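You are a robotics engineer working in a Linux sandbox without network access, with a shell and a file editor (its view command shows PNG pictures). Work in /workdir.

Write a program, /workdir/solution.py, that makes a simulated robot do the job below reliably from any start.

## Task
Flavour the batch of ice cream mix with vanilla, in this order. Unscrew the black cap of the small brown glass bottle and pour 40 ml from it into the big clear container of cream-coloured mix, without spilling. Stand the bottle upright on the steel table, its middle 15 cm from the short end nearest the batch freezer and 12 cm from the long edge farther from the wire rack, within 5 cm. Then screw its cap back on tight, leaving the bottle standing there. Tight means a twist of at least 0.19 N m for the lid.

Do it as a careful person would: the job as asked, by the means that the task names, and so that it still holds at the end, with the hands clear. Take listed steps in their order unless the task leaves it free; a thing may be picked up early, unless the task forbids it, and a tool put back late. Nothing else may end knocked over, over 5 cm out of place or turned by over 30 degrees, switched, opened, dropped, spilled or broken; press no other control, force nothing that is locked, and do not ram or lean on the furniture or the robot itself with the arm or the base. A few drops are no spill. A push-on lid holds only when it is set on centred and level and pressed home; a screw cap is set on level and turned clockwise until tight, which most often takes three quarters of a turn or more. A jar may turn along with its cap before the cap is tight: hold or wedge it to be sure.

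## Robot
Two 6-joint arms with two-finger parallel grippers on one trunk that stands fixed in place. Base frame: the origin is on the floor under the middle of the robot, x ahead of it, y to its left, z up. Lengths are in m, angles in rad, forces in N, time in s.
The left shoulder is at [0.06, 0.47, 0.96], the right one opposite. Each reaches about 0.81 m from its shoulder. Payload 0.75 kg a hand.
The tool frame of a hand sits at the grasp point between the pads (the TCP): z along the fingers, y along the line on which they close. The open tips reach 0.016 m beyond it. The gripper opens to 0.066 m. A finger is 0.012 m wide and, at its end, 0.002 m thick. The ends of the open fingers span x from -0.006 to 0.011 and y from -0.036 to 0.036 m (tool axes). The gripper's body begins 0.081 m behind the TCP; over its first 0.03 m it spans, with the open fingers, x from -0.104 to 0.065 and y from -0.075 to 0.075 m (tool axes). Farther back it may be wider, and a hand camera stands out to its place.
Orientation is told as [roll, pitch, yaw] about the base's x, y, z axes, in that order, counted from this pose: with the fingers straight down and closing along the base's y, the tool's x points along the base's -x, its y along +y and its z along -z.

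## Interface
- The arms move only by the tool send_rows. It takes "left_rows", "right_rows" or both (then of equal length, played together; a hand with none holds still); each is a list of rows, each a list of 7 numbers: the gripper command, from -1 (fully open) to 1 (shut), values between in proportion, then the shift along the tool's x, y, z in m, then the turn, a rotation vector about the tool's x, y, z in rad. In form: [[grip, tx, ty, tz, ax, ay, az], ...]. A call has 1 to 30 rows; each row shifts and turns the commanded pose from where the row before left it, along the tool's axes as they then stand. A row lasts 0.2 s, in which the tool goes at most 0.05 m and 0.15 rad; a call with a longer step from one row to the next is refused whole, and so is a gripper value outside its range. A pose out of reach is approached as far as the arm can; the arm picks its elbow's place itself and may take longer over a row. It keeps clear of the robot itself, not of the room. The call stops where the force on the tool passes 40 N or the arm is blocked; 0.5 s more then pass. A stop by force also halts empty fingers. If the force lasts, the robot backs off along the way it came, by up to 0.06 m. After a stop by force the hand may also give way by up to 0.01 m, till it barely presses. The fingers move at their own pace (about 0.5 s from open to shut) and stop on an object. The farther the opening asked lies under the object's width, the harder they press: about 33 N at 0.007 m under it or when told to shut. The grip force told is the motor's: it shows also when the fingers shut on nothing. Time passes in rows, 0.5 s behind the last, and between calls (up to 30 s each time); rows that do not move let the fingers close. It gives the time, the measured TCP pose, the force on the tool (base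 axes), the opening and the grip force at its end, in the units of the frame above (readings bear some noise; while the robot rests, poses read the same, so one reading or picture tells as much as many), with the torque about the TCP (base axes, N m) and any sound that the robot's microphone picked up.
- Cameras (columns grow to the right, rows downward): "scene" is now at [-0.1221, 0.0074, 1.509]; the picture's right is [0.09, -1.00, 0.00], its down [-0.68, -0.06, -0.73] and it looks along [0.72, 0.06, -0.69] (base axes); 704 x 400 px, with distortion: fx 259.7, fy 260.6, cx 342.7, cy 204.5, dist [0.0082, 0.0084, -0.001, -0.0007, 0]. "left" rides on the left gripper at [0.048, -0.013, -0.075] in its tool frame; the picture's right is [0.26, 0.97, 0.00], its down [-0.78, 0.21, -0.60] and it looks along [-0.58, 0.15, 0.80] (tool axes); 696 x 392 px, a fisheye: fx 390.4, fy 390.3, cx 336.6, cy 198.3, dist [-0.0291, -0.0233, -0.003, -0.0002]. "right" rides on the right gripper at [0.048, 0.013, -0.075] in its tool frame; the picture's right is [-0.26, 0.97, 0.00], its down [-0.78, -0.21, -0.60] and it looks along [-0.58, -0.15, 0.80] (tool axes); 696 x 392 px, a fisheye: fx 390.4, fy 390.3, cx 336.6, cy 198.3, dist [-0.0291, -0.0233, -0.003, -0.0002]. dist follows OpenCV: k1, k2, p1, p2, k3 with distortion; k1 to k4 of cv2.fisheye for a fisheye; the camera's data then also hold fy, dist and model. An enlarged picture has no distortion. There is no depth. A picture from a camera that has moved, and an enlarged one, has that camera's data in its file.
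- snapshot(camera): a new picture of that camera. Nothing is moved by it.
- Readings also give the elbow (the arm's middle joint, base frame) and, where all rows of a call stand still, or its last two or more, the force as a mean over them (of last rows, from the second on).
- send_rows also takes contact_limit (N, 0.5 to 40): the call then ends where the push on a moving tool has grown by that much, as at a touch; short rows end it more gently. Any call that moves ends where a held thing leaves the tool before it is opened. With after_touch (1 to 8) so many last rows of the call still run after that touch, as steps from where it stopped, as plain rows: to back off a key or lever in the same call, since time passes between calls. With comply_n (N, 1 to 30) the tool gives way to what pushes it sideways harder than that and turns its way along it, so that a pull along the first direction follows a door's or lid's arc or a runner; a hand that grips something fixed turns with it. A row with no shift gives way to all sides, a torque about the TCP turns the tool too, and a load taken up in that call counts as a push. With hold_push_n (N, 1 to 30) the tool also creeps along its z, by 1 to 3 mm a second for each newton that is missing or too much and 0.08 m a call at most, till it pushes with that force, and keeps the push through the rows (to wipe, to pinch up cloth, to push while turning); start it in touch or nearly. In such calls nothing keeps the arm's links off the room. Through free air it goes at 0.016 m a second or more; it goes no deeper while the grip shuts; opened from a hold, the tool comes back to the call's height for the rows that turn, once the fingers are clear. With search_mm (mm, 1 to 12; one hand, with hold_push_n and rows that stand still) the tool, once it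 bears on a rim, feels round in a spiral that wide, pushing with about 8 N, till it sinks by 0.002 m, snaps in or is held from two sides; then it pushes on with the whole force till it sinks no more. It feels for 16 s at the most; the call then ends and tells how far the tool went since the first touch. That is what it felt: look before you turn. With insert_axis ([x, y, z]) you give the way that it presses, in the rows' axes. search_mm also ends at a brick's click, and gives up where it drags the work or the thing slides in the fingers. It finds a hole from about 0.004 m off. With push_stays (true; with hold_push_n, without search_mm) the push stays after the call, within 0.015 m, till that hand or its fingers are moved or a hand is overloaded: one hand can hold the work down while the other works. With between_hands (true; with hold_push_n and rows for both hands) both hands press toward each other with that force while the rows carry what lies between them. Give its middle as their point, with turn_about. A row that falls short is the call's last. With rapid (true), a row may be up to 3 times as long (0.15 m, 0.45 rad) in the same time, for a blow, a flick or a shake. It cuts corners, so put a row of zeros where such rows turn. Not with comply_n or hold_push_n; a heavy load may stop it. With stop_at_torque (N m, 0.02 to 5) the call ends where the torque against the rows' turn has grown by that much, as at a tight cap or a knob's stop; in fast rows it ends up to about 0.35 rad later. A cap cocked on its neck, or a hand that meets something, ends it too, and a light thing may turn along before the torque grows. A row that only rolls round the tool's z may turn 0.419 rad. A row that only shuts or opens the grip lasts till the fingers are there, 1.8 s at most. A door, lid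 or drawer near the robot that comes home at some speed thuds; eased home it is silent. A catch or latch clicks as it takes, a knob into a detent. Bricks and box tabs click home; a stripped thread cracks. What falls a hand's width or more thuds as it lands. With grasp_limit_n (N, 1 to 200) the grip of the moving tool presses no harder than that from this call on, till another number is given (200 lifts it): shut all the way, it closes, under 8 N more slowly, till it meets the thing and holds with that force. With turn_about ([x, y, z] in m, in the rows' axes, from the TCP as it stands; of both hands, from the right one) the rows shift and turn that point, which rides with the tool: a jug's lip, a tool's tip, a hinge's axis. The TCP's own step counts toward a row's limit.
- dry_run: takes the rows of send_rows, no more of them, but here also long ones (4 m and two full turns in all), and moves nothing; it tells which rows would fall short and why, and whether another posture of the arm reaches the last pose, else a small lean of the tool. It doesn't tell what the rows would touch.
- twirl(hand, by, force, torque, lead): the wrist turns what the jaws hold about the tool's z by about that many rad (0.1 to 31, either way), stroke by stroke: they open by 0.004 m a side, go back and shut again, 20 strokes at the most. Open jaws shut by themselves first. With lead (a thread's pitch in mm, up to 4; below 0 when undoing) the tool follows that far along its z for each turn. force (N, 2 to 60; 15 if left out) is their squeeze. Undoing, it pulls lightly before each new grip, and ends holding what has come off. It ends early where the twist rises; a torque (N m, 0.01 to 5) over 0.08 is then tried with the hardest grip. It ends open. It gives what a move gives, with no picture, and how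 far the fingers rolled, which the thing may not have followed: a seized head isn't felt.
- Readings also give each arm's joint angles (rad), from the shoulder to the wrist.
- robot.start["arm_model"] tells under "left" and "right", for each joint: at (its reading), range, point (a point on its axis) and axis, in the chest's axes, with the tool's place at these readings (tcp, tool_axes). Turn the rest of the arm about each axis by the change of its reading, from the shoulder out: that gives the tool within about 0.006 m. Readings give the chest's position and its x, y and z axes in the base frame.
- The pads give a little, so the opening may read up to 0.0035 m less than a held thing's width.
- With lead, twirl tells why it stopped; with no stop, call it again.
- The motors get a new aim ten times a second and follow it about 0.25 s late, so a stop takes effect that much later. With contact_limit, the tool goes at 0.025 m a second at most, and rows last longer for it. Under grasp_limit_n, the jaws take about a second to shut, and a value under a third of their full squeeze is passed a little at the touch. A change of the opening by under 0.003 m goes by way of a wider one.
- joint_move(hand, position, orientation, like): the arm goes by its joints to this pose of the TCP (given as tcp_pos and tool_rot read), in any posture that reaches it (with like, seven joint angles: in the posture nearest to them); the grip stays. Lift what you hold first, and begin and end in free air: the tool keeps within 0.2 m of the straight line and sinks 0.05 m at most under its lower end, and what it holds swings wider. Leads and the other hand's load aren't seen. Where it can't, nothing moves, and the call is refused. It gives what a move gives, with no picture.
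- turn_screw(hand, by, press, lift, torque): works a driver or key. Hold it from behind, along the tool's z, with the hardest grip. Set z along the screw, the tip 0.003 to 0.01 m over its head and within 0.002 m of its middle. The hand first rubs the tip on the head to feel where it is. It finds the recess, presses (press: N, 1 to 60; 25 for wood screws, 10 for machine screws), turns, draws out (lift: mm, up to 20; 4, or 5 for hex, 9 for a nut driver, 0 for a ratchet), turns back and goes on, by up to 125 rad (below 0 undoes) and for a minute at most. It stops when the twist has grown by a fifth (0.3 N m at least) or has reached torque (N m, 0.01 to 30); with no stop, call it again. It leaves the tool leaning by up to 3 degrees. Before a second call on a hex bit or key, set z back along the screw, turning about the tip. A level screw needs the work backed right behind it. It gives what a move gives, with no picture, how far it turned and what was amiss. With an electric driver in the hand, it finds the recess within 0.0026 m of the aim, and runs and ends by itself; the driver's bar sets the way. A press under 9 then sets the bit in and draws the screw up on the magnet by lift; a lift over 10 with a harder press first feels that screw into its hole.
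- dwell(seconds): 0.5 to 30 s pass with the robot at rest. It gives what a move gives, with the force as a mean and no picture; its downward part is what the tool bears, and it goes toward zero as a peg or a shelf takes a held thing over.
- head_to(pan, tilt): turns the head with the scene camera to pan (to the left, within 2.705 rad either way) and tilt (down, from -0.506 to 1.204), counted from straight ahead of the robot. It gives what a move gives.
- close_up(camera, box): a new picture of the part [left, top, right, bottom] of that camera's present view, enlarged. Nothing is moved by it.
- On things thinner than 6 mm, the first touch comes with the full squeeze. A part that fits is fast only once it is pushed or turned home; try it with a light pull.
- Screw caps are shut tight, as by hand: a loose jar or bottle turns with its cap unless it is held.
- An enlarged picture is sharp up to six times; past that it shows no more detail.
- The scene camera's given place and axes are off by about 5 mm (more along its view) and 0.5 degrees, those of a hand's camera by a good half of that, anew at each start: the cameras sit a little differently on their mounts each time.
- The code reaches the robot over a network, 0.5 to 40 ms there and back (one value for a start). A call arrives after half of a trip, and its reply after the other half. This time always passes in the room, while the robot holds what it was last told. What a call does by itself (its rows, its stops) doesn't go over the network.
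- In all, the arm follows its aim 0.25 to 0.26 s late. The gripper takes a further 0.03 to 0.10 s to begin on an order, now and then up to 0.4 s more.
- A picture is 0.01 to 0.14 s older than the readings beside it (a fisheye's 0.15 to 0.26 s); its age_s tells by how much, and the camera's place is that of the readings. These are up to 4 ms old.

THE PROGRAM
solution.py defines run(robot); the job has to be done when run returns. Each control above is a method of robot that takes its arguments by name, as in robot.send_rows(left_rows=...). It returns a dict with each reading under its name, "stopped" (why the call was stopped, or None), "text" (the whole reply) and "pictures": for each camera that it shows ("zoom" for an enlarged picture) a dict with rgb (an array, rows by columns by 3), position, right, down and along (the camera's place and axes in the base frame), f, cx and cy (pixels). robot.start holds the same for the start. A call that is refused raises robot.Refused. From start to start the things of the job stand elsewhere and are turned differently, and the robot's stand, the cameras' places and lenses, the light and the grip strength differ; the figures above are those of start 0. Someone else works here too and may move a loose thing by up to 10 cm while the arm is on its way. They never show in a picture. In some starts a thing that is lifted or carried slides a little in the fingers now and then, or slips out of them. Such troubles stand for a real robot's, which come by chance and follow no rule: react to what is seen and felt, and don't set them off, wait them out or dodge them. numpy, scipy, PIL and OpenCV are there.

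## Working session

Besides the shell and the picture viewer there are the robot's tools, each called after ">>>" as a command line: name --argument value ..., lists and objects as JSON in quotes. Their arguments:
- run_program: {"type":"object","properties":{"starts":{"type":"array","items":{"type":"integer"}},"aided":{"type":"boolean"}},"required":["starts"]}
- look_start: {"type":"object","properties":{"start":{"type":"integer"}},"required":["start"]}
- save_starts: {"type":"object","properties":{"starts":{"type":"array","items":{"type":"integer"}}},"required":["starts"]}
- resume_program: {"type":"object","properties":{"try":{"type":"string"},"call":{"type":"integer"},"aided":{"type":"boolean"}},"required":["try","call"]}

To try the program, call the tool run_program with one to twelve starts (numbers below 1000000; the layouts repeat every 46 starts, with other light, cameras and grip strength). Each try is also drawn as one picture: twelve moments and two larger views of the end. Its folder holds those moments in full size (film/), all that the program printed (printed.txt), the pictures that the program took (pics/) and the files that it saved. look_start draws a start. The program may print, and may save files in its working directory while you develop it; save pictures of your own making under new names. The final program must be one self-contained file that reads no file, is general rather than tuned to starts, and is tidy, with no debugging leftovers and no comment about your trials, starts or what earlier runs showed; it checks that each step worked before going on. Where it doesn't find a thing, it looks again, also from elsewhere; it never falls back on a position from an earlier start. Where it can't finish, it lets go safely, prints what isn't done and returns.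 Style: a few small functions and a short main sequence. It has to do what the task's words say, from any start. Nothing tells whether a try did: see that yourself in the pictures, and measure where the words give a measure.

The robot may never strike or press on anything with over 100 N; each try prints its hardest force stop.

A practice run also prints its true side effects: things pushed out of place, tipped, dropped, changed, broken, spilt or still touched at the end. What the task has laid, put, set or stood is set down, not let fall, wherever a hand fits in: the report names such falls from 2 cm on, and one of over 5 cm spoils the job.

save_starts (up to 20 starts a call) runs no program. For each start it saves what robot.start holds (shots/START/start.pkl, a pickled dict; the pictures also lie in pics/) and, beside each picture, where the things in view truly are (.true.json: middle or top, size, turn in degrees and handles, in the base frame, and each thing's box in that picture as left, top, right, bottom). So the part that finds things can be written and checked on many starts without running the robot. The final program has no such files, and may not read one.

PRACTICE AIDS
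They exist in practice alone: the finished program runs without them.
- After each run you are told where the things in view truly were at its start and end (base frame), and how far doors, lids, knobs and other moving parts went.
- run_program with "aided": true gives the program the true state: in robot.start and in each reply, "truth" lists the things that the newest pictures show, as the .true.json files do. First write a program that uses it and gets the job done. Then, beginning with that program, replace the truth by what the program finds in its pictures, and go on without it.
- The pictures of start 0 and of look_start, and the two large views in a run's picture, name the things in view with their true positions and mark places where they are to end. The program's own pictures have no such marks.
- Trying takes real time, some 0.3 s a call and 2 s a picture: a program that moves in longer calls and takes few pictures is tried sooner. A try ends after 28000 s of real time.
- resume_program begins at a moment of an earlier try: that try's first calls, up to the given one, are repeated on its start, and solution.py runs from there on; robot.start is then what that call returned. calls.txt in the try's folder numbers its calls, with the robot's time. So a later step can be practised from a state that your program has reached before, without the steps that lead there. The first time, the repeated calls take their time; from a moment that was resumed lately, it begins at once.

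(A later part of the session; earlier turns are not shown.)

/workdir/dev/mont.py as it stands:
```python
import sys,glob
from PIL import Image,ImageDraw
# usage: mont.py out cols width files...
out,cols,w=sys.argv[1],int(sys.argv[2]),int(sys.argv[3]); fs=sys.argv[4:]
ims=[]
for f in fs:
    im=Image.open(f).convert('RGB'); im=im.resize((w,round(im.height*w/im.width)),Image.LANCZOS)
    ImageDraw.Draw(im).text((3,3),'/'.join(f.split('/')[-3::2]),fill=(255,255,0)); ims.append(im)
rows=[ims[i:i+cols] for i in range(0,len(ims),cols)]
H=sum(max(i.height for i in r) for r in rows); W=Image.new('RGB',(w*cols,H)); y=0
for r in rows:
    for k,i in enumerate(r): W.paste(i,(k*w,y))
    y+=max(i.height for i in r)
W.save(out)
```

```bash
cd /workdir; cat > show <<'EOF'
#!/bin/bash
# show RUN [grep pattern]
cut -c1-175 /workdir/runs/$1*/printed.txt | grep -v "TRUE clear" | grep -E "${2:-.}"
EOF
chmod +x show; ./show 025_start5 | head -100; ./show 025_start4 | sed -n 12,45p
```

```text
[  0.0 #0] LET_GO
[  1.6 #1]   set_grip r -1.0 w 0.0659 F 0 (1)
[  2.7 #2]   settle r [0.3, -0.47, 1.212] err [1.5, -0.4, -3.2] [0.0, 0.8, 0.1] q [-0.0, -0.26, 0.0, 1.33, -0.0, 2.08, 0.0] (1)
[  3.6 #3]   swing r [0.36, -0.47, 1.204] err [-2.6, -0.8, -4.0] [0.0, 1.0, -0.2] q [-0.0, -0.09, 0.0, 1.19, -0.0, 2.06, 0.0] (1)
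[  5.9 #4]   swing r [0.42, -0.471, 1.34] err [6.5, 0.3, -8.3] [0.1, 1.5, 0.2] q [-0.0, -0.52, 0.0, 1.65, 0.0, 0.68, -0.0] (1)
[  6.9 #5]   swing r [0.404, -0.364, 1.34] err [7.2, 0.5, -8.5] [-0.6, 1.4, -0.4] q [0.3, -0.52, 0.0, 1.65, -0.02, 0.68, 0.01] (1)
[  7.9 #6]   set_grip l -1.0 w 0.0659 F 0 (1)
[  9.0 #7]   settle l [0.3, 0.471, 1.212] err [0.4, 0.0, -2.6] [0.0, 0.3, 0.0] q [-0.0, -0.27, 0.0, 1.33, 0.0, 2.08, -0.0] (1)
[  9.9 #8]   swing l [0.36, 0.471, 1.204] err [-2.8, 0.2, -3.0] [-0.0, 0.8, -0.0] q [-0.0, -0.09, 0.0, 1.18, 0.0, 2.06, -0.0] (1)
[ 12.2 #9]   swing l [0.42, 0.471, 1.34] err [8.0, -0.3, -9.5] [-0.1, 2.0, -0.2] q [-0.0, -0.52, 0.0, 1.65, 0.01, 0.69, -0.01] (1)
[ 13.2 #10]   swing l [0.404, 0.364, 1.34] err [8.4, -0.6, -9.6] [0.4, 1.5, 0.3] q [0.3, -0.52, 0.0, 1.65, 0.0, 0.68, 0.0] (1)
[ 13.2 #10] SURVEY
        TRUE vanilla [0.491, 0.037, 0.957] yaw -3.0 tilt 0
[ 13.2 #11]   find_container 1.75 [0.616, -0.221, 0.89]
        TRUE vanilla [0.491, 0.037, 0.957] yaw -3.0 tilt 0
[ 13.2 #12]   find_table 0.77 goal [0.422, -0.065, 0.89]
[ 13.2 #12] UNSCREW
        TRUE vanilla [0.491, 0.037, 0.957] yaw -3.0 tilt 0
[ 13.2 #13]   find_container 1.76 [0.618, -0.216, 0.89]
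        TRUE vanilla [0.491, 0.037, 0.957] yaw -3.0 tilt 0
[ 13.2 #14]   find_bottle 0.74 [0.484, 0.041, 0.89]
[ 13.2 #15]   fit 1 spot capped q 0.55 foot [0.4807, 0.0412, 0.8899] d mm [-3.3, -0.1, -0.1] axis [-0.001, -0.001, 1.0]
[ 13.2 #15] LIFT_BOTTLE right
[ 13.2 #15] HOLD_BOTTLE right
[ 24.7 #16]   swing r [0.289, -0.192, 1.34] err [5.6, 4.1, -9.2] [-1.2, 1.0, -0.4] q [0.88, -0.52, 0.0, 1.66, -0.01, 0.68, 0.0] (1)
[ 26.4 #17]   swing r [0.414, -0.04, 1.084] err [0.5, -0.8, -2.8] [-0.6, 0.4, -0.5] q [0.88, 0.1, 0.0, 1.9, 0.04, -0.21, -0.04] (1)
        TRUE vanilla [0.491, 0.037, 0.957] yaw -3.0 tilt 0
        TRUE lid [0.491, 0.037, 1.021] yaw -3.0 tilt 0
[ 26.4 #19]   fit 2 spot capped q 0.56 foot [0.4808, 0.0412, 0.8898] d mm [0.1, -0.0, -0.1] axis [-0.001, -0.001, 1.0]
[ 28.3 #20]   settle r [0.414, -0.04, 0.984] err [-0.9, 2.4, 2.0] [0.6, 0.2, 0.7] q [0.88, 0.29, 0.0, 2.03, -0.03, -0.54, 0.03] (1)
[ 28.3 #21]   fit 3 close_in capped q 0.94 foot [0.4825, 0.0495, 0.8883] d mm [1.8, 8.3, -1.6] axis [0.036, -0.027, 0.999]
[ 31.1 #23]   settle r [0.45, 0.004, 0.972] err [1.9, 0.9, -1.1] [0.0, 0.6, -0.3] q [0.88, 0.46, 0.0, 1.78, 0.0, -0.46, 0.05] (2)
[ 31.1 #24]   fit 4 close_in capped q 0.91 foot [0.4841, 0.0467, 0.8953] d mm [1.6, -2.8, 7.1] axis [0.035, -0.022, 0.999]
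[ 32.5 #25]   settle r [0.473, 0.029, 0.972] err [0.6, 2.0, 3.3] [-0.3, -0.8, 0.3] q [0.88, 0.54, 0.0, 1.63, 0.0, -0.39, 0.03] (1)
[ 32.5 #26]   fit 5 close_in capped q 0.80 foot [0.4876, 0.0487, 0.8893] d mm [3.5, 2.0, -6.1] axis [0.032, -0.012, 0.999]
[ 34.4 #27]   settle r [0.492, 0.05, 0.961] err [-0.1, 0.5, 0.1] [-0.4, -0.3, 0.0] q [0.88, 0.64, 0.0, 1.49, 0.0, -0.34, 0.02] (1)
[ 35.5 #28]   set_grip r 1.0 w 0.0532 F 33 (1)
[ 38.5 #30]   settle r [0.493, 0.05, 0.986] err [0.5, -0.8, 0.1] [-0.4, -0.3, -0.1] q [0.88, 0.6, 0.0, 1.47, 0.01, -0.27, 0.01] (2)
[ 38.5 #30] STAND_BOTTLE right [0.37, -0.073, 0.89]
[ 40.3 #31]   settle r [0.436, -0.007, 0.989] err [2.4, 0.7, 8.3] [0.9, -0.9, -0.2] q [0.89, 0.37, 0.0, 1.85, 0.0, -0.45, 0.03] (1)
[ 42.0 #32]   settle r [0.38, -0.064, 0.989] err [-0.4, 0.3, 3.1] [0.3, -0.2, 0.2] q [0.9, 0.17, 0.0, 2.18, -0.01, -0.56, 0.04] (1)
[ 42.0 #33]   fit 6 look_at_load capped q 0.55 foot [0.0651, 0.0006, 0.0062] d mm [-5.4, 0.6, -5.8] axis [-0.979, -0.009, -0.202]
[ 44.3 #35]   settle r [0.383, -0.061, 0.97] err [-0.7, -0.5, -1.5] [0.1, -0.1, -0.0] q [0.9, 0.24, 0.0, 2.19, 0.0, -0.64, 0.03] (2)
      down [0.3836, -0.0602, 0.9648] lag 1.0070 F [ -9.3 -10.7   1.8]
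      down [0.3856, -0.06, 0.9618] lag 1.0135 F [0.7 2.2 4.2]
      down [0.3845, -0.0596, 0.9616] lag 1.0173 F [2.8 3.  1.6]
      down [0.3838, -0.0596, 0.9614] lag 1.0253 F [4.9 6.6 6.8]
[ 49.7 #40]   touch_down r 0.0072 at [0.3822, -0.062, 0.9606] (5)
[ 50.8 #41]   set_grip r -1.0 w 0.0659 F 0 (1)
[ 56.1 #43]   swing r [0.284, -0.188, 1.34] err [5.6, 6.0, -14.4] [-1.3, 1.3, -0.3] q [0.9, -0.52, 0.0, 1.67, -0.01, 0.67, 0.01] (1)
[ 57.5 #44]   swing r [0.404, -0.364, 1.34] err [5.2, 3.5, -11.0] [-0.6, 1.7, 0.4] q [0.3, -0.53, 0.0, 1.66, -0.0, 0.68, 0.0] (1)
        TRUE vanilla [0.381, -0.076, 0.957] yaw -2.0 tilt 0
        TRUE lid [0.381, -0.076, 1.021] yaw -2.0 tilt 0
[ 57.5 #45]   find_container 1.77 [0.618, -0.216, 0.89]
        TRUE vanilla [0.381, -0.076, 0.957] yaw -2.0 tilt 0
        TRUE lid [0.381, -0.076, 1.021] yaw -2.0 tilt 0
[ 57.5 #47]   fit 7 spot capped q 0.73 foot [0.3721, -0.0707, 0.8899] d mm [2.4, 2.2, -0.1] axis [-0.001, 0.001, 1.0]
[ 57.5 #47]   free_turns [-2.7, 2.8]
[ 57.5 #47]   label_bearing -96 (yaw -6)
[ 60.0 #48]   swing r [0.282, -0.186, 1.34] err [5.4, 4.4, -9.8] [-1.4, 0.9, -0.1] q [0.9, -0.52, 0.0, 1.66, 0.0, 0.68, -0.01] (1)
[ 62.6 #49]   swing r [0.245, -0.234, 1.164] err [-0.0, -0.3, -4.2] [-0.4, 0.2, 0.1] q [0.91, -0.14, 0.0, 1.4, 0.0, 1.9, 2.7] (1)
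[ 64.3 #50]   swing r [0.372, -0.071, 1.114] err [1.1, -0.6, -6.6] [-0.9, 0.6, 0.1] q [0.91, 0.59, 0.0, 0.54, -0.0, 1.92, 2.7] (1)
[ 65.0 #51]   settle r [0.372, -0.071, 1.092] err [0.2, 1.0, -3.2] [-0.2, 0.4, 0.0] q [0.91, 0.63, 0.0, 0.53, 0.0, 1.94, 2.7] (1)
[ 65.0 #52]   fit 8 close_in capped q 0.55 foot [0.3778, -0.0818, 0.8777] d mm [5.8, -11.0, -12.2] axis [0.012, 0.033, 0.999]
[ 67.5 #54]   settle r [0.38, -0.076, 1.045] err [-0.2, -1.2, -2.5] [-0.7, 0.3, -0.2] q [0.89, 0.63, 0.0, 0.69, -0.02, 1.87, 2.7] (2)
[ 67.5 #55]   fit 9 close_in capped q 0.43 foot [0.3819, -0.084, 0.8873] d mm [4.1, -2.2, 9.6] axis [-0.005, 0.041, 0.999]
[ 70.0 #57]   settle r [0.381, -0.078, 1.029] err [-0.1, -0.1, -0.2] [-0.1, -0.1, -0.0] q [0.9, 0.59, 0.0, 0.8, -0.03, 1.78, 2.7] (2)
[ 71.7 #58]   set_grip r 1.0 w 0.0270 F 33 (1)
[ 74.2 #59]   twist -2.33 -> turn -0.38 z 1.0316 T 0.00 w 0.0270 
[ 74.2 #59] HOLD_BOTTLE left
[ 75.7 #60]   swing l [0.24, 0.158, 1.34] err [3.6, -2.4, -7.9] [1.0, 0.7, 0.4] q [1.04, -0.53, 0.0, 1.66, -0.01, 0.68, 0.01] (1)
[ 77.5 #61]   swing l [0.32, 0.02, 1.084] err [-0.1, 0.4, -1.3] [0.5, 0.4, 0.0] q [1.04, -0.01, 0.0, 2.05, -0.01, -0.24, 0.01] (1)
        TRUE vanilla [0.375, -0.085, 0.961] yaw 132.0 tilt 3
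        TRUE lid [0.377, -0.083, 1.024] yaw 132.0 tilt 3
[ 77.5 #63]   fit 10 spot capped q 0.40 foot [0.3699, -0.0806, 0.8899] d mm [-2.2, -9.8, -0.0] axis [0.0, 0.0, 1.0]
[ 77.5 #63]   find_bottle 0.82 [0.367, -0.081, 0.89]
[ 77.5 #64]   fit 11 spot capped q 0.36 foot [0.3694, -0.0805, 0.89] d mm [2.3, 0.4, 0.0] axis [0.001, -0.0, 1.0]
[ 83.0 #65]   settle l [0.32, 0.02, 0.984] err [0.6, 0.3, -0.3] [0.3, -0.1, 0.2] q [1.05, 0.2, 0.0, 2.18, 0.0, -0.59, -0.01] (1)
[ 83.0 #66]   fit 12 close_in capped q 0.72 foot [0.3748, -0.0915, 0.8811] d mm [2.8, -20.8, -8.8] axis [-0.011, 0.008, 1.0]
[ 85.1 #67]   settle l [0.347, -0.042, 0.964] err [-1.0, -0.2, -0.5] [-0.2, -0.3, -0.4] q [1.06, 0.42, 0.0, 1.93, -0.01, -0.58, 0.0] (1)
[ 85.1 #68]   fit 13 close_in capped q 0.79 foot [0.3786, -0.0969, 0.8891] d mm [3.8, -5.3, 8.0] axis [-0.025, 0.012, 1.0]
[ 86.5 #69]   settle l [0.366, -0.077, 0.965] err [-0.3, -0.8, -2.4] [0.5, 0.4, -0.3] q [1.06, 0.51, 0.0, 1.74, -0.0, -0.49, -0.01] (1)
[ 86.5 #70]   fit 14 close_in capped q 0.77 foot [0.3768, -0.0923, 0.8901] d mm [-1.8, 4.6, 1.0] axis [-0.008, -0.008, 1.0]
[ 88.1 #71]   settle l [0.378, -0.095, 0.961] err [-0.2, -0.7, -0.0] [-0.0, -0.2, 0.0] q [1.06, 0.57, 0.0, 1.63, 0.01, -0.42, -0.02] (1)
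[ 89.2 #72]   set_grip l 1.0 w 0.0532 F 33 (1)
[ 90.1 #73]   set_grip r -0.3 w 0.0432 F 0 (1)
[ 92.0 #74]   twist 2.33 -> turn -2.69 z 1.0312 T 0.05 w 0.0432 
[ 92.0 #74]   settle r [0.381, -0.079, 1.031] err [0.0, -0.3, -0.1] [0.0, 0.0, 0.0] q [0.9, 0.58, 0.0, 0.82, -0.03, 1.76, 2.69] (0)
[ 93.2 #75]   set_grip r 1.0 w 0.0270 F 33 (1)
[ 98.4 #76]   twist -5.50 -> turn 2.79 z 1.0406 T -0.03 w 0.0270 
[ 99.3 #77]   set_grip r -0.3 w 0.0429 F 0 (1)
[103.0 #78]   twist 5.50 -> turn -2.69 z 1.0435 T 0.00 w 0.0429 
[103.7 #79]   settle r [0.38, -0.079, 1.041] err [0.1, 0.2, -1.4] [-0.2, 0.1, -0.5] q [0.9, 0.57, 0.0, 0.8, -0.03, 1.78, 2.7] (1)
[104.9 #80]   set_grip r 1.0 w 0.0273 F 33 (1)
[104.9 #81]   STOPPED send_rows stopped in row 9 (right hand): the held thing left the tool; the commanded pose is now the measured one
[107.1 #81]   twist -5.50 -> turn -1.01 z 1.0407 T 0.01 w 0.0000 True
[109.7 #83]   set_grip r -0.3 w 0.0427 F 0 (1)
[114.0 #89]   settle r [0.372, -0.076, 1.041] err [-0.3, -0.6, 0.6] [0.1, 0.1, 0.1] q [0.91, 0.56, 0.0, 0.8, -0.02, 1.79, 1.01] (6)
[114.0 #89]   cap_comes_off False (8)
[114.9 #90]   set_grip r -0.3 w 0.0424 F 0 (1)
[ 13.2 #10] SURVEY
        TRUE vanilla [0.3, 0.229, 0.957] yaw -139.0 tilt 0
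        TRUE lid [0.3, 0.229, 1.021] yaw -139.0 tilt 0
[ 13.2 #11]   find_container 1.30 [0.568, 0.119, 0.89]
        TRUE vanilla [0.3, 0.229, 0.957] yaw -139.0 tilt 0
        TRUE lid [0.3, 0.229, 1.021] yaw -139.0 tilt 0
[ 13.2 #12]   find_table 0.70 goal [0.342, 0.051, 0.89]
[ 13.2 #12] UNSCREW
        TRUE vanilla [0.3, 0.229, 0.957] yaw -139.0 tilt 0
        TRUE lid [0.3, 0.229, 1.021] yaw -139.0 tilt 0
[ 13.2 #13]   find_container 1.29 [0.568, 0.119, 0.89]
        TRUE vanilla [0.3, 0.229, 0.957] yaw -139.0 tilt 0
        TRUE lid [0.3, 0.229, 1.021] yaw -139.0 tilt 0
[ 13.2 #14]   find_bottle 0.77 [0.295, 0.227, 0.89]
[ 13.2 #15]   fit 1 spot capped q 0.87 foot [0.2959, 0.227, 0.89] d mm [0.9, 0.1, 0.0] axis [0.001, -0.002, 1.0]
[ 13.2 #15] LIFT_BOTTLE right
[ 13.2 #15] HOLD_BOTTLE right
[ 24.7 #16]   swing r [0.175, -0.129, 1.34] err [2.4, 2.9, -5.9] [-0.8, 0.3, -0.3] q [1.24, -0.53, 0.0, 1.66, -0.0, 0.67, 0.0] (1)
[ 26.4 #17]   swing r [0.262, 0.128, 1.084] err [-1.0, -2.1, -12.4] [-1.4, 0.5, -0.0] q [1.24, 0.33, 0.0, 1.6, 0.01, -0.12, -0.01] (1)
        TRUE vanilla [0.3, 0.229, 0.957] yaw -139.0 tilt 0
        TRUE lid [0.3, 0.229, 1.021] yaw -139.0 tilt 0
[ 26.4 #19]   fit 2 spot capped q 0.86 foot [0.296, 0.2271, 0.89] d mm [0.1, 0.1, 0.0] axis [0.001, -0.002, 1.0]
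[ 29.0 #21]   settle r [0.262, 0.128, 0.984] err [0.1, -0.0, -3.6] [-0.5, -0.7, 0.2] q [1.24, 0.48, 0.0, 1.71, 0.0, -0.41, -0.02] (2)
[ 29.0 #22]   fit 3 close_in capped q 0.81 foot [0.3037, 0.2276, 0.8923] d mm [7.9, 0.6, 2.3] axis [0.037, -0.011, 0.999]
[ 30.8 #23]   settle r [0.288, 0.174, 0.976] err [-0.1, -1.5, 0.0] [-0.2, 0.2, 0.0] q [1.23, 0.63, 0.0, 1.45, -0.01, -0.3, 0.05] (1)
[ 30.8 #24]   fit 4 close_in capped q 0.75 foot [0.3047, 0.2343, 0.8912] d mm [1.0, 6.7, -1.1] axis [0.059, -0.005, 0.998]
[ 32.4 #25]   settle r [0.302, 0.214, 0.968] err [-0.3, -0.1, -1.0] [-0.2, 0.0, 0.3] q [1.23, 0.79, 0.0, 1.18, -0.03, -0.17, 0.08] (1)
[ 32.4 #26]   fit 5 close_in capped q 0.82 foot [0.302, 0.2326, 0.8922] d mm [-2.7, -1.7, 1.1] axis [0.052, -0.011, 0.999]
[ 39.4 #34]   settle r [0.307, 0.235, 0.963] err [-0.2, 0.6, 0.7] [0.1, -0.3, -0.0] q [1.24, 0.88, 0.0, 1.03, 0.02, -0.12, 0.03] (8)
[ 40.5 #35]   set_grip r 1.0 w 0.0541 F 32 (1)
[ 43.3 #38]   STOPPED send_rows stopped in row 2 (right hand): the force on the tool passed its limit at 40 N (the readings are from after the stop); the commanded pose is now
Traceback (most recent call last):
```

```bash
cd /workdir && ./show 025_start0 "liquid|tip|look_at_load|down|TRUE van"; python3 dev/mont.py pics/m.png 2 696 $(ls runs/025_start0/f*look_at_load.jpg | head -6)
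```

```text
        TRUE vanilla [0.321, 0.051, 0.957] yaw -145.0 tilt 0
        TRUE vanilla [0.321, 0.051, 0.957] yaw -145.0 tilt 0
        TRUE vanilla [0.321, 0.051, 0.957] yaw -145.0 tilt 0
        TRUE vanilla [0.321, 0.051, 0.957] yaw -145.0 tilt 0
        TRUE vanilla [0.321, 0.051, 0.957] yaw -145.0 tilt 0
[ 42.3 #34]   fit 6 look_at_load capped q 0.80 foot [0.0718, 0.0004, 0.0109] d mm [1.4, 0.4, -1.1] axis [-0.975, -0.0, -0.222]
      down [0.29, -0.008, 0.9763] lag 1.0185 F [0.9 1.3 5.4]
      down [0.2885, -0.0076, 0.9724] lag 1.0187 F [-0.7  2.6  3.8]
      down [0.2892, -0.008, 0.9689] lag 1.0192 F [1.  1.8 4.5]
      down [0.2889, -0.0089, 0.9648] lag 1.0191 F [0.9 2.7 5.3]
      down [0.2892, -0.0084, 0.9628] lag 1.0214 F [-2.2 -5.1  5.6]
      down [0.2894, -0.0076, 0.9627] lag 1.0248 F [-0.6 -2.7  8.4]
[ 51.4 #43]   touch_down r -0.0014 at [0.2896, -0.0075, 0.9627] (7)
        TRUE vanilla [0.289, -0.012, 0.957] yaw -145.0 tilt 0
        TRUE vanilla [0.289, -0.012, 0.957] yaw -145.0 tilt 0
        TRUE vanilla [0.289, -0.014, 0.958] yaw 164.0 tilt 1
      down [0.3687, -0.2117, 0.9197] lag 1.1377 F [1.3 2.  4.3]
      down [0.3683, -0.212, 0.9183] lag 1.1403 F [0.6 0.3 4.3]
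      down [0.3667, -0.213, 0.9123] lag 1.1383 F [-5.9 -4.6  0.7]
      down [0.3681, -0.2105, 0.9068] lag 1.1402 F [2.2 1.3 6.5]
      down [0.3678, -0.2108, 0.9056] lag 1.1430 F [ 5.5  5.  16.5]
      down [0.3678, -0.2108, 0.9056] lag 1.1481 F [ 3.3  4.4 21.1]
      down [0.3677, -0.2109, 0.9056] lag 1.1521 F [ 0.8  2.6 22.9]
[140.0 #109]   touch_down r 0.0042 at [0.3638, -0.2147, 0.906] (8)
        TRUE vanilla [0.284, -0.014, 0.957] yaw 164.0 tilt 0
        TRUE vanilla [0.284, -0.014, 0.957] yaw 164.0 tilt 0
        TRUE vanilla [0.284, -0.014, 0.957] yaw 164.0 tilt 0
        TRUE vanilla [0.349, -0.249, 1.316] yaw 138.0 tilt 3
[178.4 #146]   fit 20 look_at_load open q 0.69 foot [0.0703, 0.0005, 0.0089] d mm [-0.2, 0.5, -3.1] axis [-0.975, 0.0, -0.221]
[178.4 #146]   liquid_surface level 0.0854 up [-0.976, 0.01, -0.22] clear 0.35 vol 195.8
[189.3 #150]   tip aim 75.5 reached 75.4 poured before 0.0 (4)
        TRUE vanilla [0.556, -0.165, 1.27] yaw 132.0 tilt 1
[193.2 #155]   fit 21 look_at_load open q 0.92 foot [0.071, 0.0001, 0.0081] d mm [0.7, -0.5, -0.8] axis [-0.976, 0.005, -0.217]
[193.2 #155]   liquid_surface level 0.0770 up [-0.976, -0.005, -0.219] clear 0.60 vol 175.9
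[203.8 #159]   tip aim 77.7 reached 77.4 poured before 19.9 (4)
        TRUE vanilla [0.564, -0.162, 1.264] yaw 131.0 tilt 1
[206.8 #163]   fit 22 look_at_load open q 0.88 foot [0.071, 0.0001, 0.0081] d mm [-0.0, -0.0, 0.0] axis [-0.976, 0.005, -0.218]
[206.8 #163]   liquid_surface level 0.0746 up [-0.976, -0.005, -0.219] clear 0.63 vol 170.2
[217.3 #167]   tip aim 79.2 reached 78.2 poured before 25.6 (4)
        TRUE vanilla [0.567, -0.157, 1.27] yaw 132.0 tilt 1
[219.6 #170]   fit 23 look_at_load open q 0.95 foot [0.0711, -0.0, 0.0081] d mm [0.1, -0.1, 0.0] axis [-0.976, 0.006, -0.218]
[219.6 #170]   liquid_surface level 0.0728 up [-0.976, 0.001, -0.219] clear 0.66 vol 166.0
[230.4 #174]   tip aim 79.6 reached 79.1 poured before 29.9 (4)
        TRUE vanilla [0.568, -0.156, 1.268] yaw 132.0 tilt 1
[234.3 #179]   fit 24 look_at_load open q 0.94 foot [0.0709, -0.0, 0.0081] d mm [-0.1, -0.0, -0.1] axis [-0.976, 0.006, -0.217]
[234.3 #179]   liquid_surface level 0.0698 up [-0.976, 0.001, -0.218] clear 0.69 vol 158.8
[245.1 #183]   tip aim 79.5 reached 79.4 poured before 37.0 (4)
        TRUE vanilla [0.559, -0.162, 1.275] yaw 132.0 tilt 0
[248.3 #187]   fit 25 look_at_load open q 0.73 foot [0.0708, -0.0002, 0.008] d mm [-0.1, -0.1, -0.1] axis [-0.976, 0.007, -0.216]
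[248.3 #187]   liquid_surface level 0.0686 up [-0.976, 0.002, -0.216] clear 0.70 vol 156.0
        TRUE vanilla [0.564, -0.164, 1.27] yaw 131.0 tilt 1
[254.1 #192]   fit 26 look_at_load open q 0.83 foot [0.0722, -0.0002, 0.0085] d mm [1.4, -0.0, 0.5] axis [-0.976, 0.009, -0.219]
      down [0.3292, -0.0773, 0.9764] lag 1.1485 F [1.1 1.1 6.5]
      down [0.3297, -0.0766, 0.9724] lag 1.1482 F [0.3 2.1 6. ]
      down [0.3306, -0.0777, 0.9681] lag 1.1487 F [2.1 1.6 5.2]
      down [0.3292, -0.077, 0.9634] lag 1.1505 F [0.5 0.8 7. ]
      down [0.3301, -0.0767, 0.9634] lag 1.1540 F [-0.9 -2.2  8.7]
[261.8 #199]   touch_down r -0.0004 at [0.3299, -0.0772, 0.9634] (6)
        TRUE vanilla [0.327, -0.084, 0.957] yaw 155.0 tilt 0
        TRUE vanilla [0.327, -0.084, 0.957] yaw 155.0 tilt 0
        TRUE vanilla [0.327, -0.084, 0.957] yaw 155.0 tilt 0
        TRUE vanilla [0.327, -0.084, 0.957] yaw 155.0 tilt 0
        TRUE vanilla [0.327, -0.084, 0.957] yaw 155.0 tilt 0
        TRUE vanilla [0.327, -0.084, 0.957] yaw 155.0 tilt 0
[305.7 #242]   fit 36 look_at_load cap q 0.75 foot [-0.0003, 0.0003, 0.0164] d mm [-0.3, 0.3, -2.6] axis [-0.001, 0.0, -1.0]
      down [0.327, -0.0793, 1.0432] lag 1.2533 F [13.6 21.5  8.1]
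      down [0.3265, -0.0802, 1.0409] lag 1.2549 F [12.  19.5  7.9]
      down [0.3262, -0.0806, 1.04] lag 1.2699 F [ 8.5 11.5 12.8]
[316.7 #253]   touch_down r 0.0111 at [0.3254, -0.0813, 1.0556] (4)
[317.4 #255]   fit 39 look_at_load cap q 0.69 foot [-0.0002, 0.0004, 0.0162] d mm [0.1, 0.1, -0.2] axis [-0.003, -0.006, -1.0]
      down [0.3273, -0.0828, 1.0436] lag 1.2713 F [15.3 20.1  7.6]
      down [0.3268, -0.0826, 1.0393] lag 1.2715 F [14.5 19.6  7.4]
      down [0.3276, -0.0829, 1.0362] lag 1.2724 F [13.2 18.   6.8]
      down [0.3269, -0.0826, 1.0317] lag 1.2719 F [ 7.6  9.5 -1. ]
      down [0.3268, -0.0829, 1.0318] lag 1.2793 F [11.9 17.7  9.8]
[328.5 #267]   touch_down r -0.0010 at [0.3255, -0.084, 1.0374] (6)
```

View /workdir/pics/m.png

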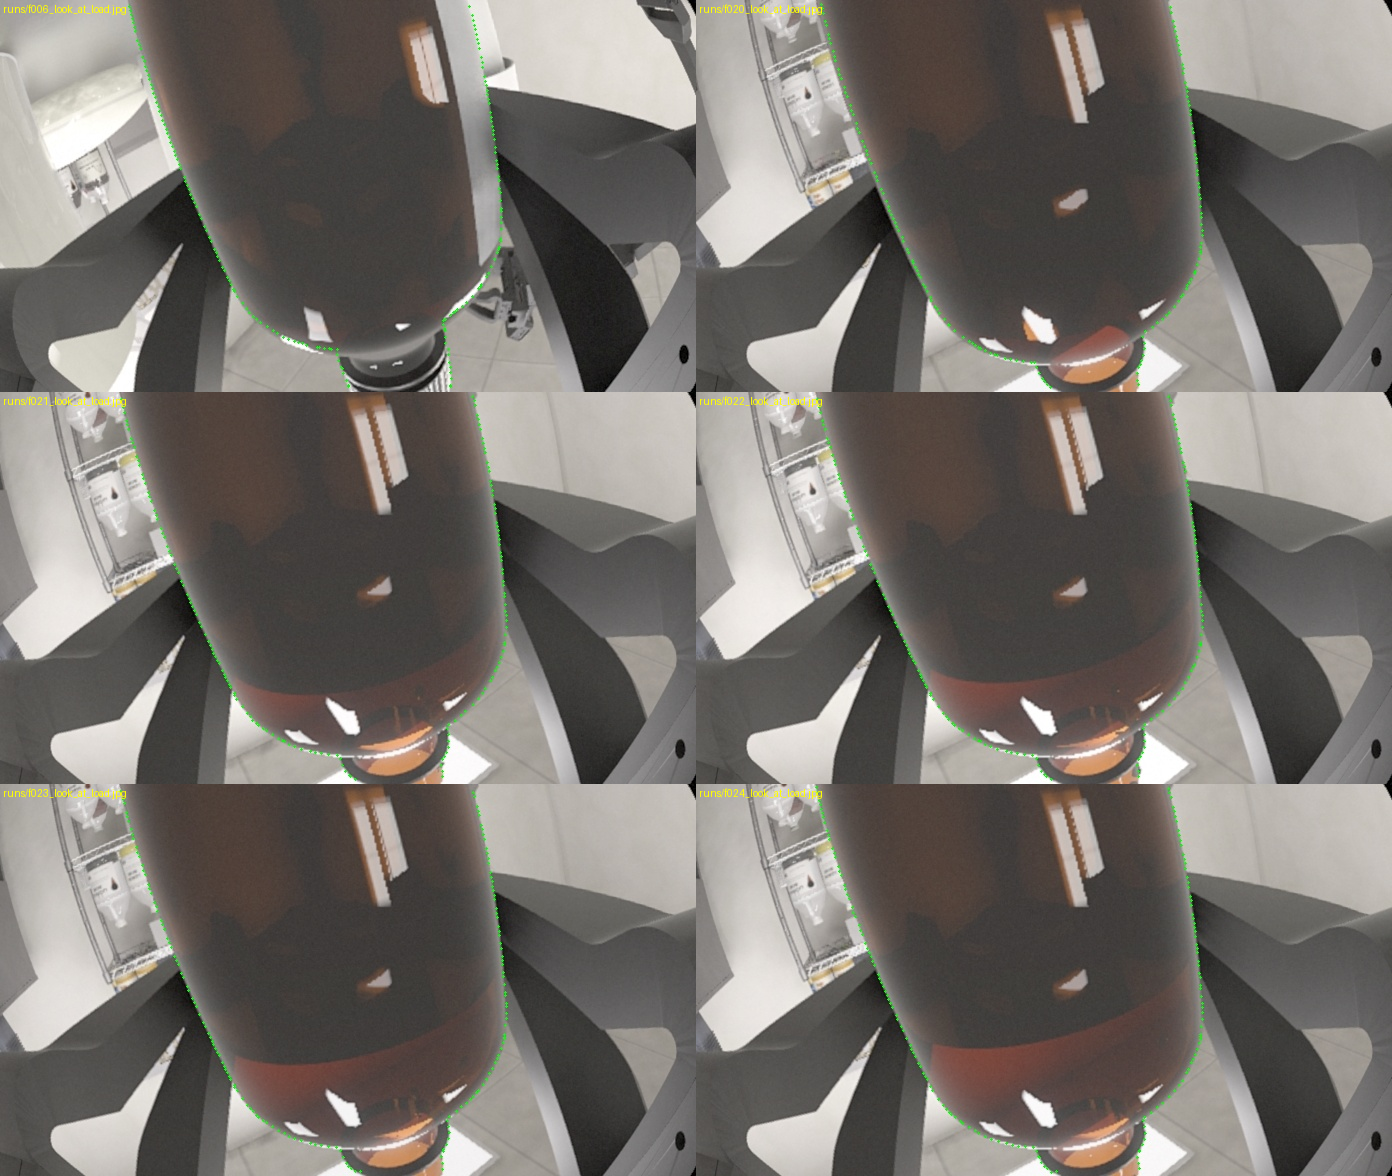

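```bash
cd /workdir && ./show 025_start0 "fit" | cut -c1-150; python3 dev/mont.py pics/m.png 4 480 runs/025_start0/f01[789]*.jpg runs/025_start0/f03[5678]*.jpg runs/025_start0/f04[01]*.jpg runs/025_start5/f00[189]*.jpg
```

```text
[ 13.8 #15]   fit 1 spot capped q 0.93 foot [0.3203, 0.0464, 0.8898] d mm [3.1, 0.3, -0.2] axis [-0.004, -0.003, 1.0]
[ 26.8 #19]   fit 2 spot capped q 0.94 foot [0.3205, 0.0462, 0.8897] d mm [0.1, -0.2, -0.2] axis [-0.004, -0.003, 1.0]
[ 28.8 #21]   fit 3 close_in capped q 0.84 foot [0.319, 0.0539, 0.8917] d mm [-1.3, 7.6, 1.9] axis [0.015, -0.005, 1.0]
[ 30.7 #23]   fit 4 close_in capped q 0.81 foot [0.3193, 0.0555, 0.8929] d mm [0.2, 1.5, 1.2] axis [0.016, -0.004, 1.0]
[ 32.2 #25]   fit 5 close_in capped q 0.81 foot [0.3181, 0.0539, 0.8916] d mm [-1.2, -1.6, -1.3] axis [0.02, -0.004, 1.0]
[ 42.3 #34]   fit 6 look_at_load capped q 0.80 foot [0.0718, 0.0004, 0.0109] d mm [1.4, 0.4, -1.1] axis [-0.975, -0.0, -0.222]
[ 59.5 #50]   fit 7 spot capped q 0.92 foot [0.2885, -0.0171, 0.8898] d mm [1.5, 2.9, -0.2] axis [-0.004, -0.002, 1.0]
[ 67.4 #55]   fit 8 close_in capped q 0.72 foot [0.2865, -0.0091, 0.8858] d mm [-2.0, 8.0, -4.0] axis [0.006, 0.002, 1.0]
[ 69.2 #57]   fit 9 close_in capped q 0.60 foot [0.2859, -0.009, 0.8824] d mm [-0.6, 0.1, -3.4] axis [0.005, -0.001, 1.0]
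[ 78.5 #65]   fit 10 spot capped q 0.36 foot [0.287, -0.0186, 0.8899] d mm [-1.5, -1.5, 0.0] axis [0.0, 0.001, 1.0]
[ 78.5 #66]   fit 11 spot capped q 0.17 foot [0.5108, -0.0221, 0.89] d mm [4.0, 6.4, 0.0] axis [0.0, 0.0, 1.0]
[ 83.6 #68]   fit 12 close_in capped q 0.76 foot [0.2976, -0.0105, 0.8749] d mm [9.1, 6.6, -15.0] axis [-0.026, -0.022, 0.999]
[ 85.5 #70]   fit 13 close_in capped q 0.83 foot [0.2983, -0.0124, 0.8775] d mm [0.7, -1.9, 2.6] axis [-0.009, -0.052, 0.999]
[ 86.9 #72]   fit 14 close_in capped q 0.84 foot [0.2982, -0.0141, 0.8791] d mm [-0.0, -1.8, 1.7] axis [-0.011, -0.034, 0.999]
[149.4 #117]   fit 15 spot open q 0.98 foot [0.2834, -0.0182, 0.8897] d mm [-5.1, -1.1, -0.1] axis [-0.005, -0.002, 1.0]
[153.8 #121]   fit 16 spot open q 0.98 foot [0.2834, -0.0181, 0.8896] d mm [0.0, 0.1, -0.1] axis [-0.005, -0.002, 1.0]
[155.7 #123]   fit 17 close_in open q 0.99 foot [0.2813, -0.0117, 0.8906] d mm [-2.1, 6.5, 0.9] axis [0.022, 0.007, 1.0]
[157.6 #125]   fit 18 close_in open q 0.98 foot [0.2819, -0.0094, 0.8928] d mm [0.6, 2.3, 2.2] axis [0.022, 0.003, 1.0]
[159.0 #127]   fit 19 close_in open q 0.91 foot [0.2832, -0.009, 0.8912] d mm [1.3, 0.4, -1.6] axis [0.016, -0.009, 1.0]
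[178.4 #146]   fit 20 look_at_load open q 0.69 foot [0.0703, 0.0005, 0.0089] d mm [-0.2, 0.5, -3.1] axis [-0.975, 0.0, -0.221]
[193.2 #155]   fit 21 look_at_load open q 0.92 foot [0.071, 0.0001, 0.0081] d mm [0.7, -0.5, -0.8] axis [-0.976, 0.005, -0.217]
[206.8 #163]   fit 22 look_at_load open q 0.88 foot [0.071, 0.0001, 0.0081] d mm [-0.0, -0.0, 0.0] axis [-0.976, 0.005, -0.218]
[219.6 #170]   fit 23 look_at_load open q 0.95 foot [0.0711, -0.0, 0.0081] d mm [0.1, -0.1, 0.0] axis [-0.976, 0.006, -0.218]
[234.3 #179]   fit 24 look_at_load open q 0.94 foot [0.0709, -0.0, 0.0081] d mm [-0.1, -0.0, -0.1] axis [-0.976, 0.006, -0.217]
[248.3 #187]   fit 25 look_at_load open q 0.73 foot [0.0708, -0.0002, 0.008] d mm [-0.1, -0.1, -0.1] axis [-0.976, 0.007, -0.216]
[254.1 #192]   fit 26 look_at_load open q 0.83 foot [0.0722, -0.0002, 0.0085] d mm [1.4, -0.0, 0.5] axis [-0.976, 0.009, -0.219]
[269.1 #206]   fit 27 spot open q 0.90 foot [0.3255, -0.0882, 0.8899] d mm [2.5, 3.8, -0.1] axis [-0.005, -0.001, 1.0]
[269.1 #209]   fit 28 spot open q 0.93 foot [0.3254, -0.0882, 0.8898] d mm [-0.1, 0.0, -0.1] axis [-0.005, -0.0, 1.0]
[269.1 #211]   fit 29 spot cap q 0.65 foot [0.3574, -0.2209, 0.89] d mm [-9.6, -8.9, -0.0] axis [-0.0, -0.0, 1.0]
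[282.1 #220]   fit 30 close_in cap q 0.97 foot [0.3614, -0.2142, 0.8887] d mm [4.1, 6.7, 6.2] axis [0.003, -0.004, 1.0]
[284.4 #223]   fit 31 close_in cap q 0.55 foot [0.3609, -0.2157, 0.8859] d mm [-0.6, -1.5, -2.7] axis [0.004, -0.002, 1.0]
[293.9 #230]   fit 32 spot open q 0.85 foot [0.3257, -0.0885, 0.8897] d mm [0.3, -0.3, -0.1] axis [-0.005, -0.0, 1.0]
[296.0 #232]   fit 33 close_in open q 0.84 foot [0.3363, -0.0782, 0.873] d mm [10.9, 10.0, -16.8] axis [-0.028, -0.052, 0.998]
[298.7 #235]   fit 34 close_in open q 0.87 foot [0.3354, -0.0783, 0.8777] d mm [-0.9, -0.0, 4.7] axis [-0.009, -0.071, 0.997]
[300.2 #237]   fit 35 close_in open q 0.85 foot [0.3357, -0.0801, 0.8778] d mm [0.3, -1.8, 0.1] axis [-0.01, -0.069, 0.998]
[305.7 #242]   fit 36 look_at_load cap q 0.75 foot [-0.0003, 0.0003, 0.0164] d mm [-0.3, 0.3, -2.6] axis [-0.001, 0.0, -1.0]
[305.7 #243]   fit 37 close_in open q 0.49 foot [0.3258, -0.0849, 0.8817] d mm [0.4, 3.3, -0.5] axis [-0.006, 0.018, 1.0]
[307.6 #245]   fit 38 close_in open q 0.58 foot [0.326, -0.0827, 0.8865] d mm [0.1, 2.2, 4.8] axis [0.001, 0.013, 1.0]
[317.4 #255]   fit 39 look_at_load cap q 0.69 foot [-0.0002, 0.0004, 0.0162] d mm [0.1, 0.1, -0.2] axis [-0.003, -0.006, -1.0]
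[317.4 #256]   fit 40 close_in open q 0.63 foot [0.3265, -0.0833, 0.8885] d mm [0.5, -0.6, 2.0] axis [0.002, 0.008, 1.0]
[320.0 #259]   fit 41 close_in open q 0.48 foot [0.3265, -0.0841, 0.8906] d mm [-0.1, -0.8, 2.1] axis [0.005, 0.008, 1.0]
```

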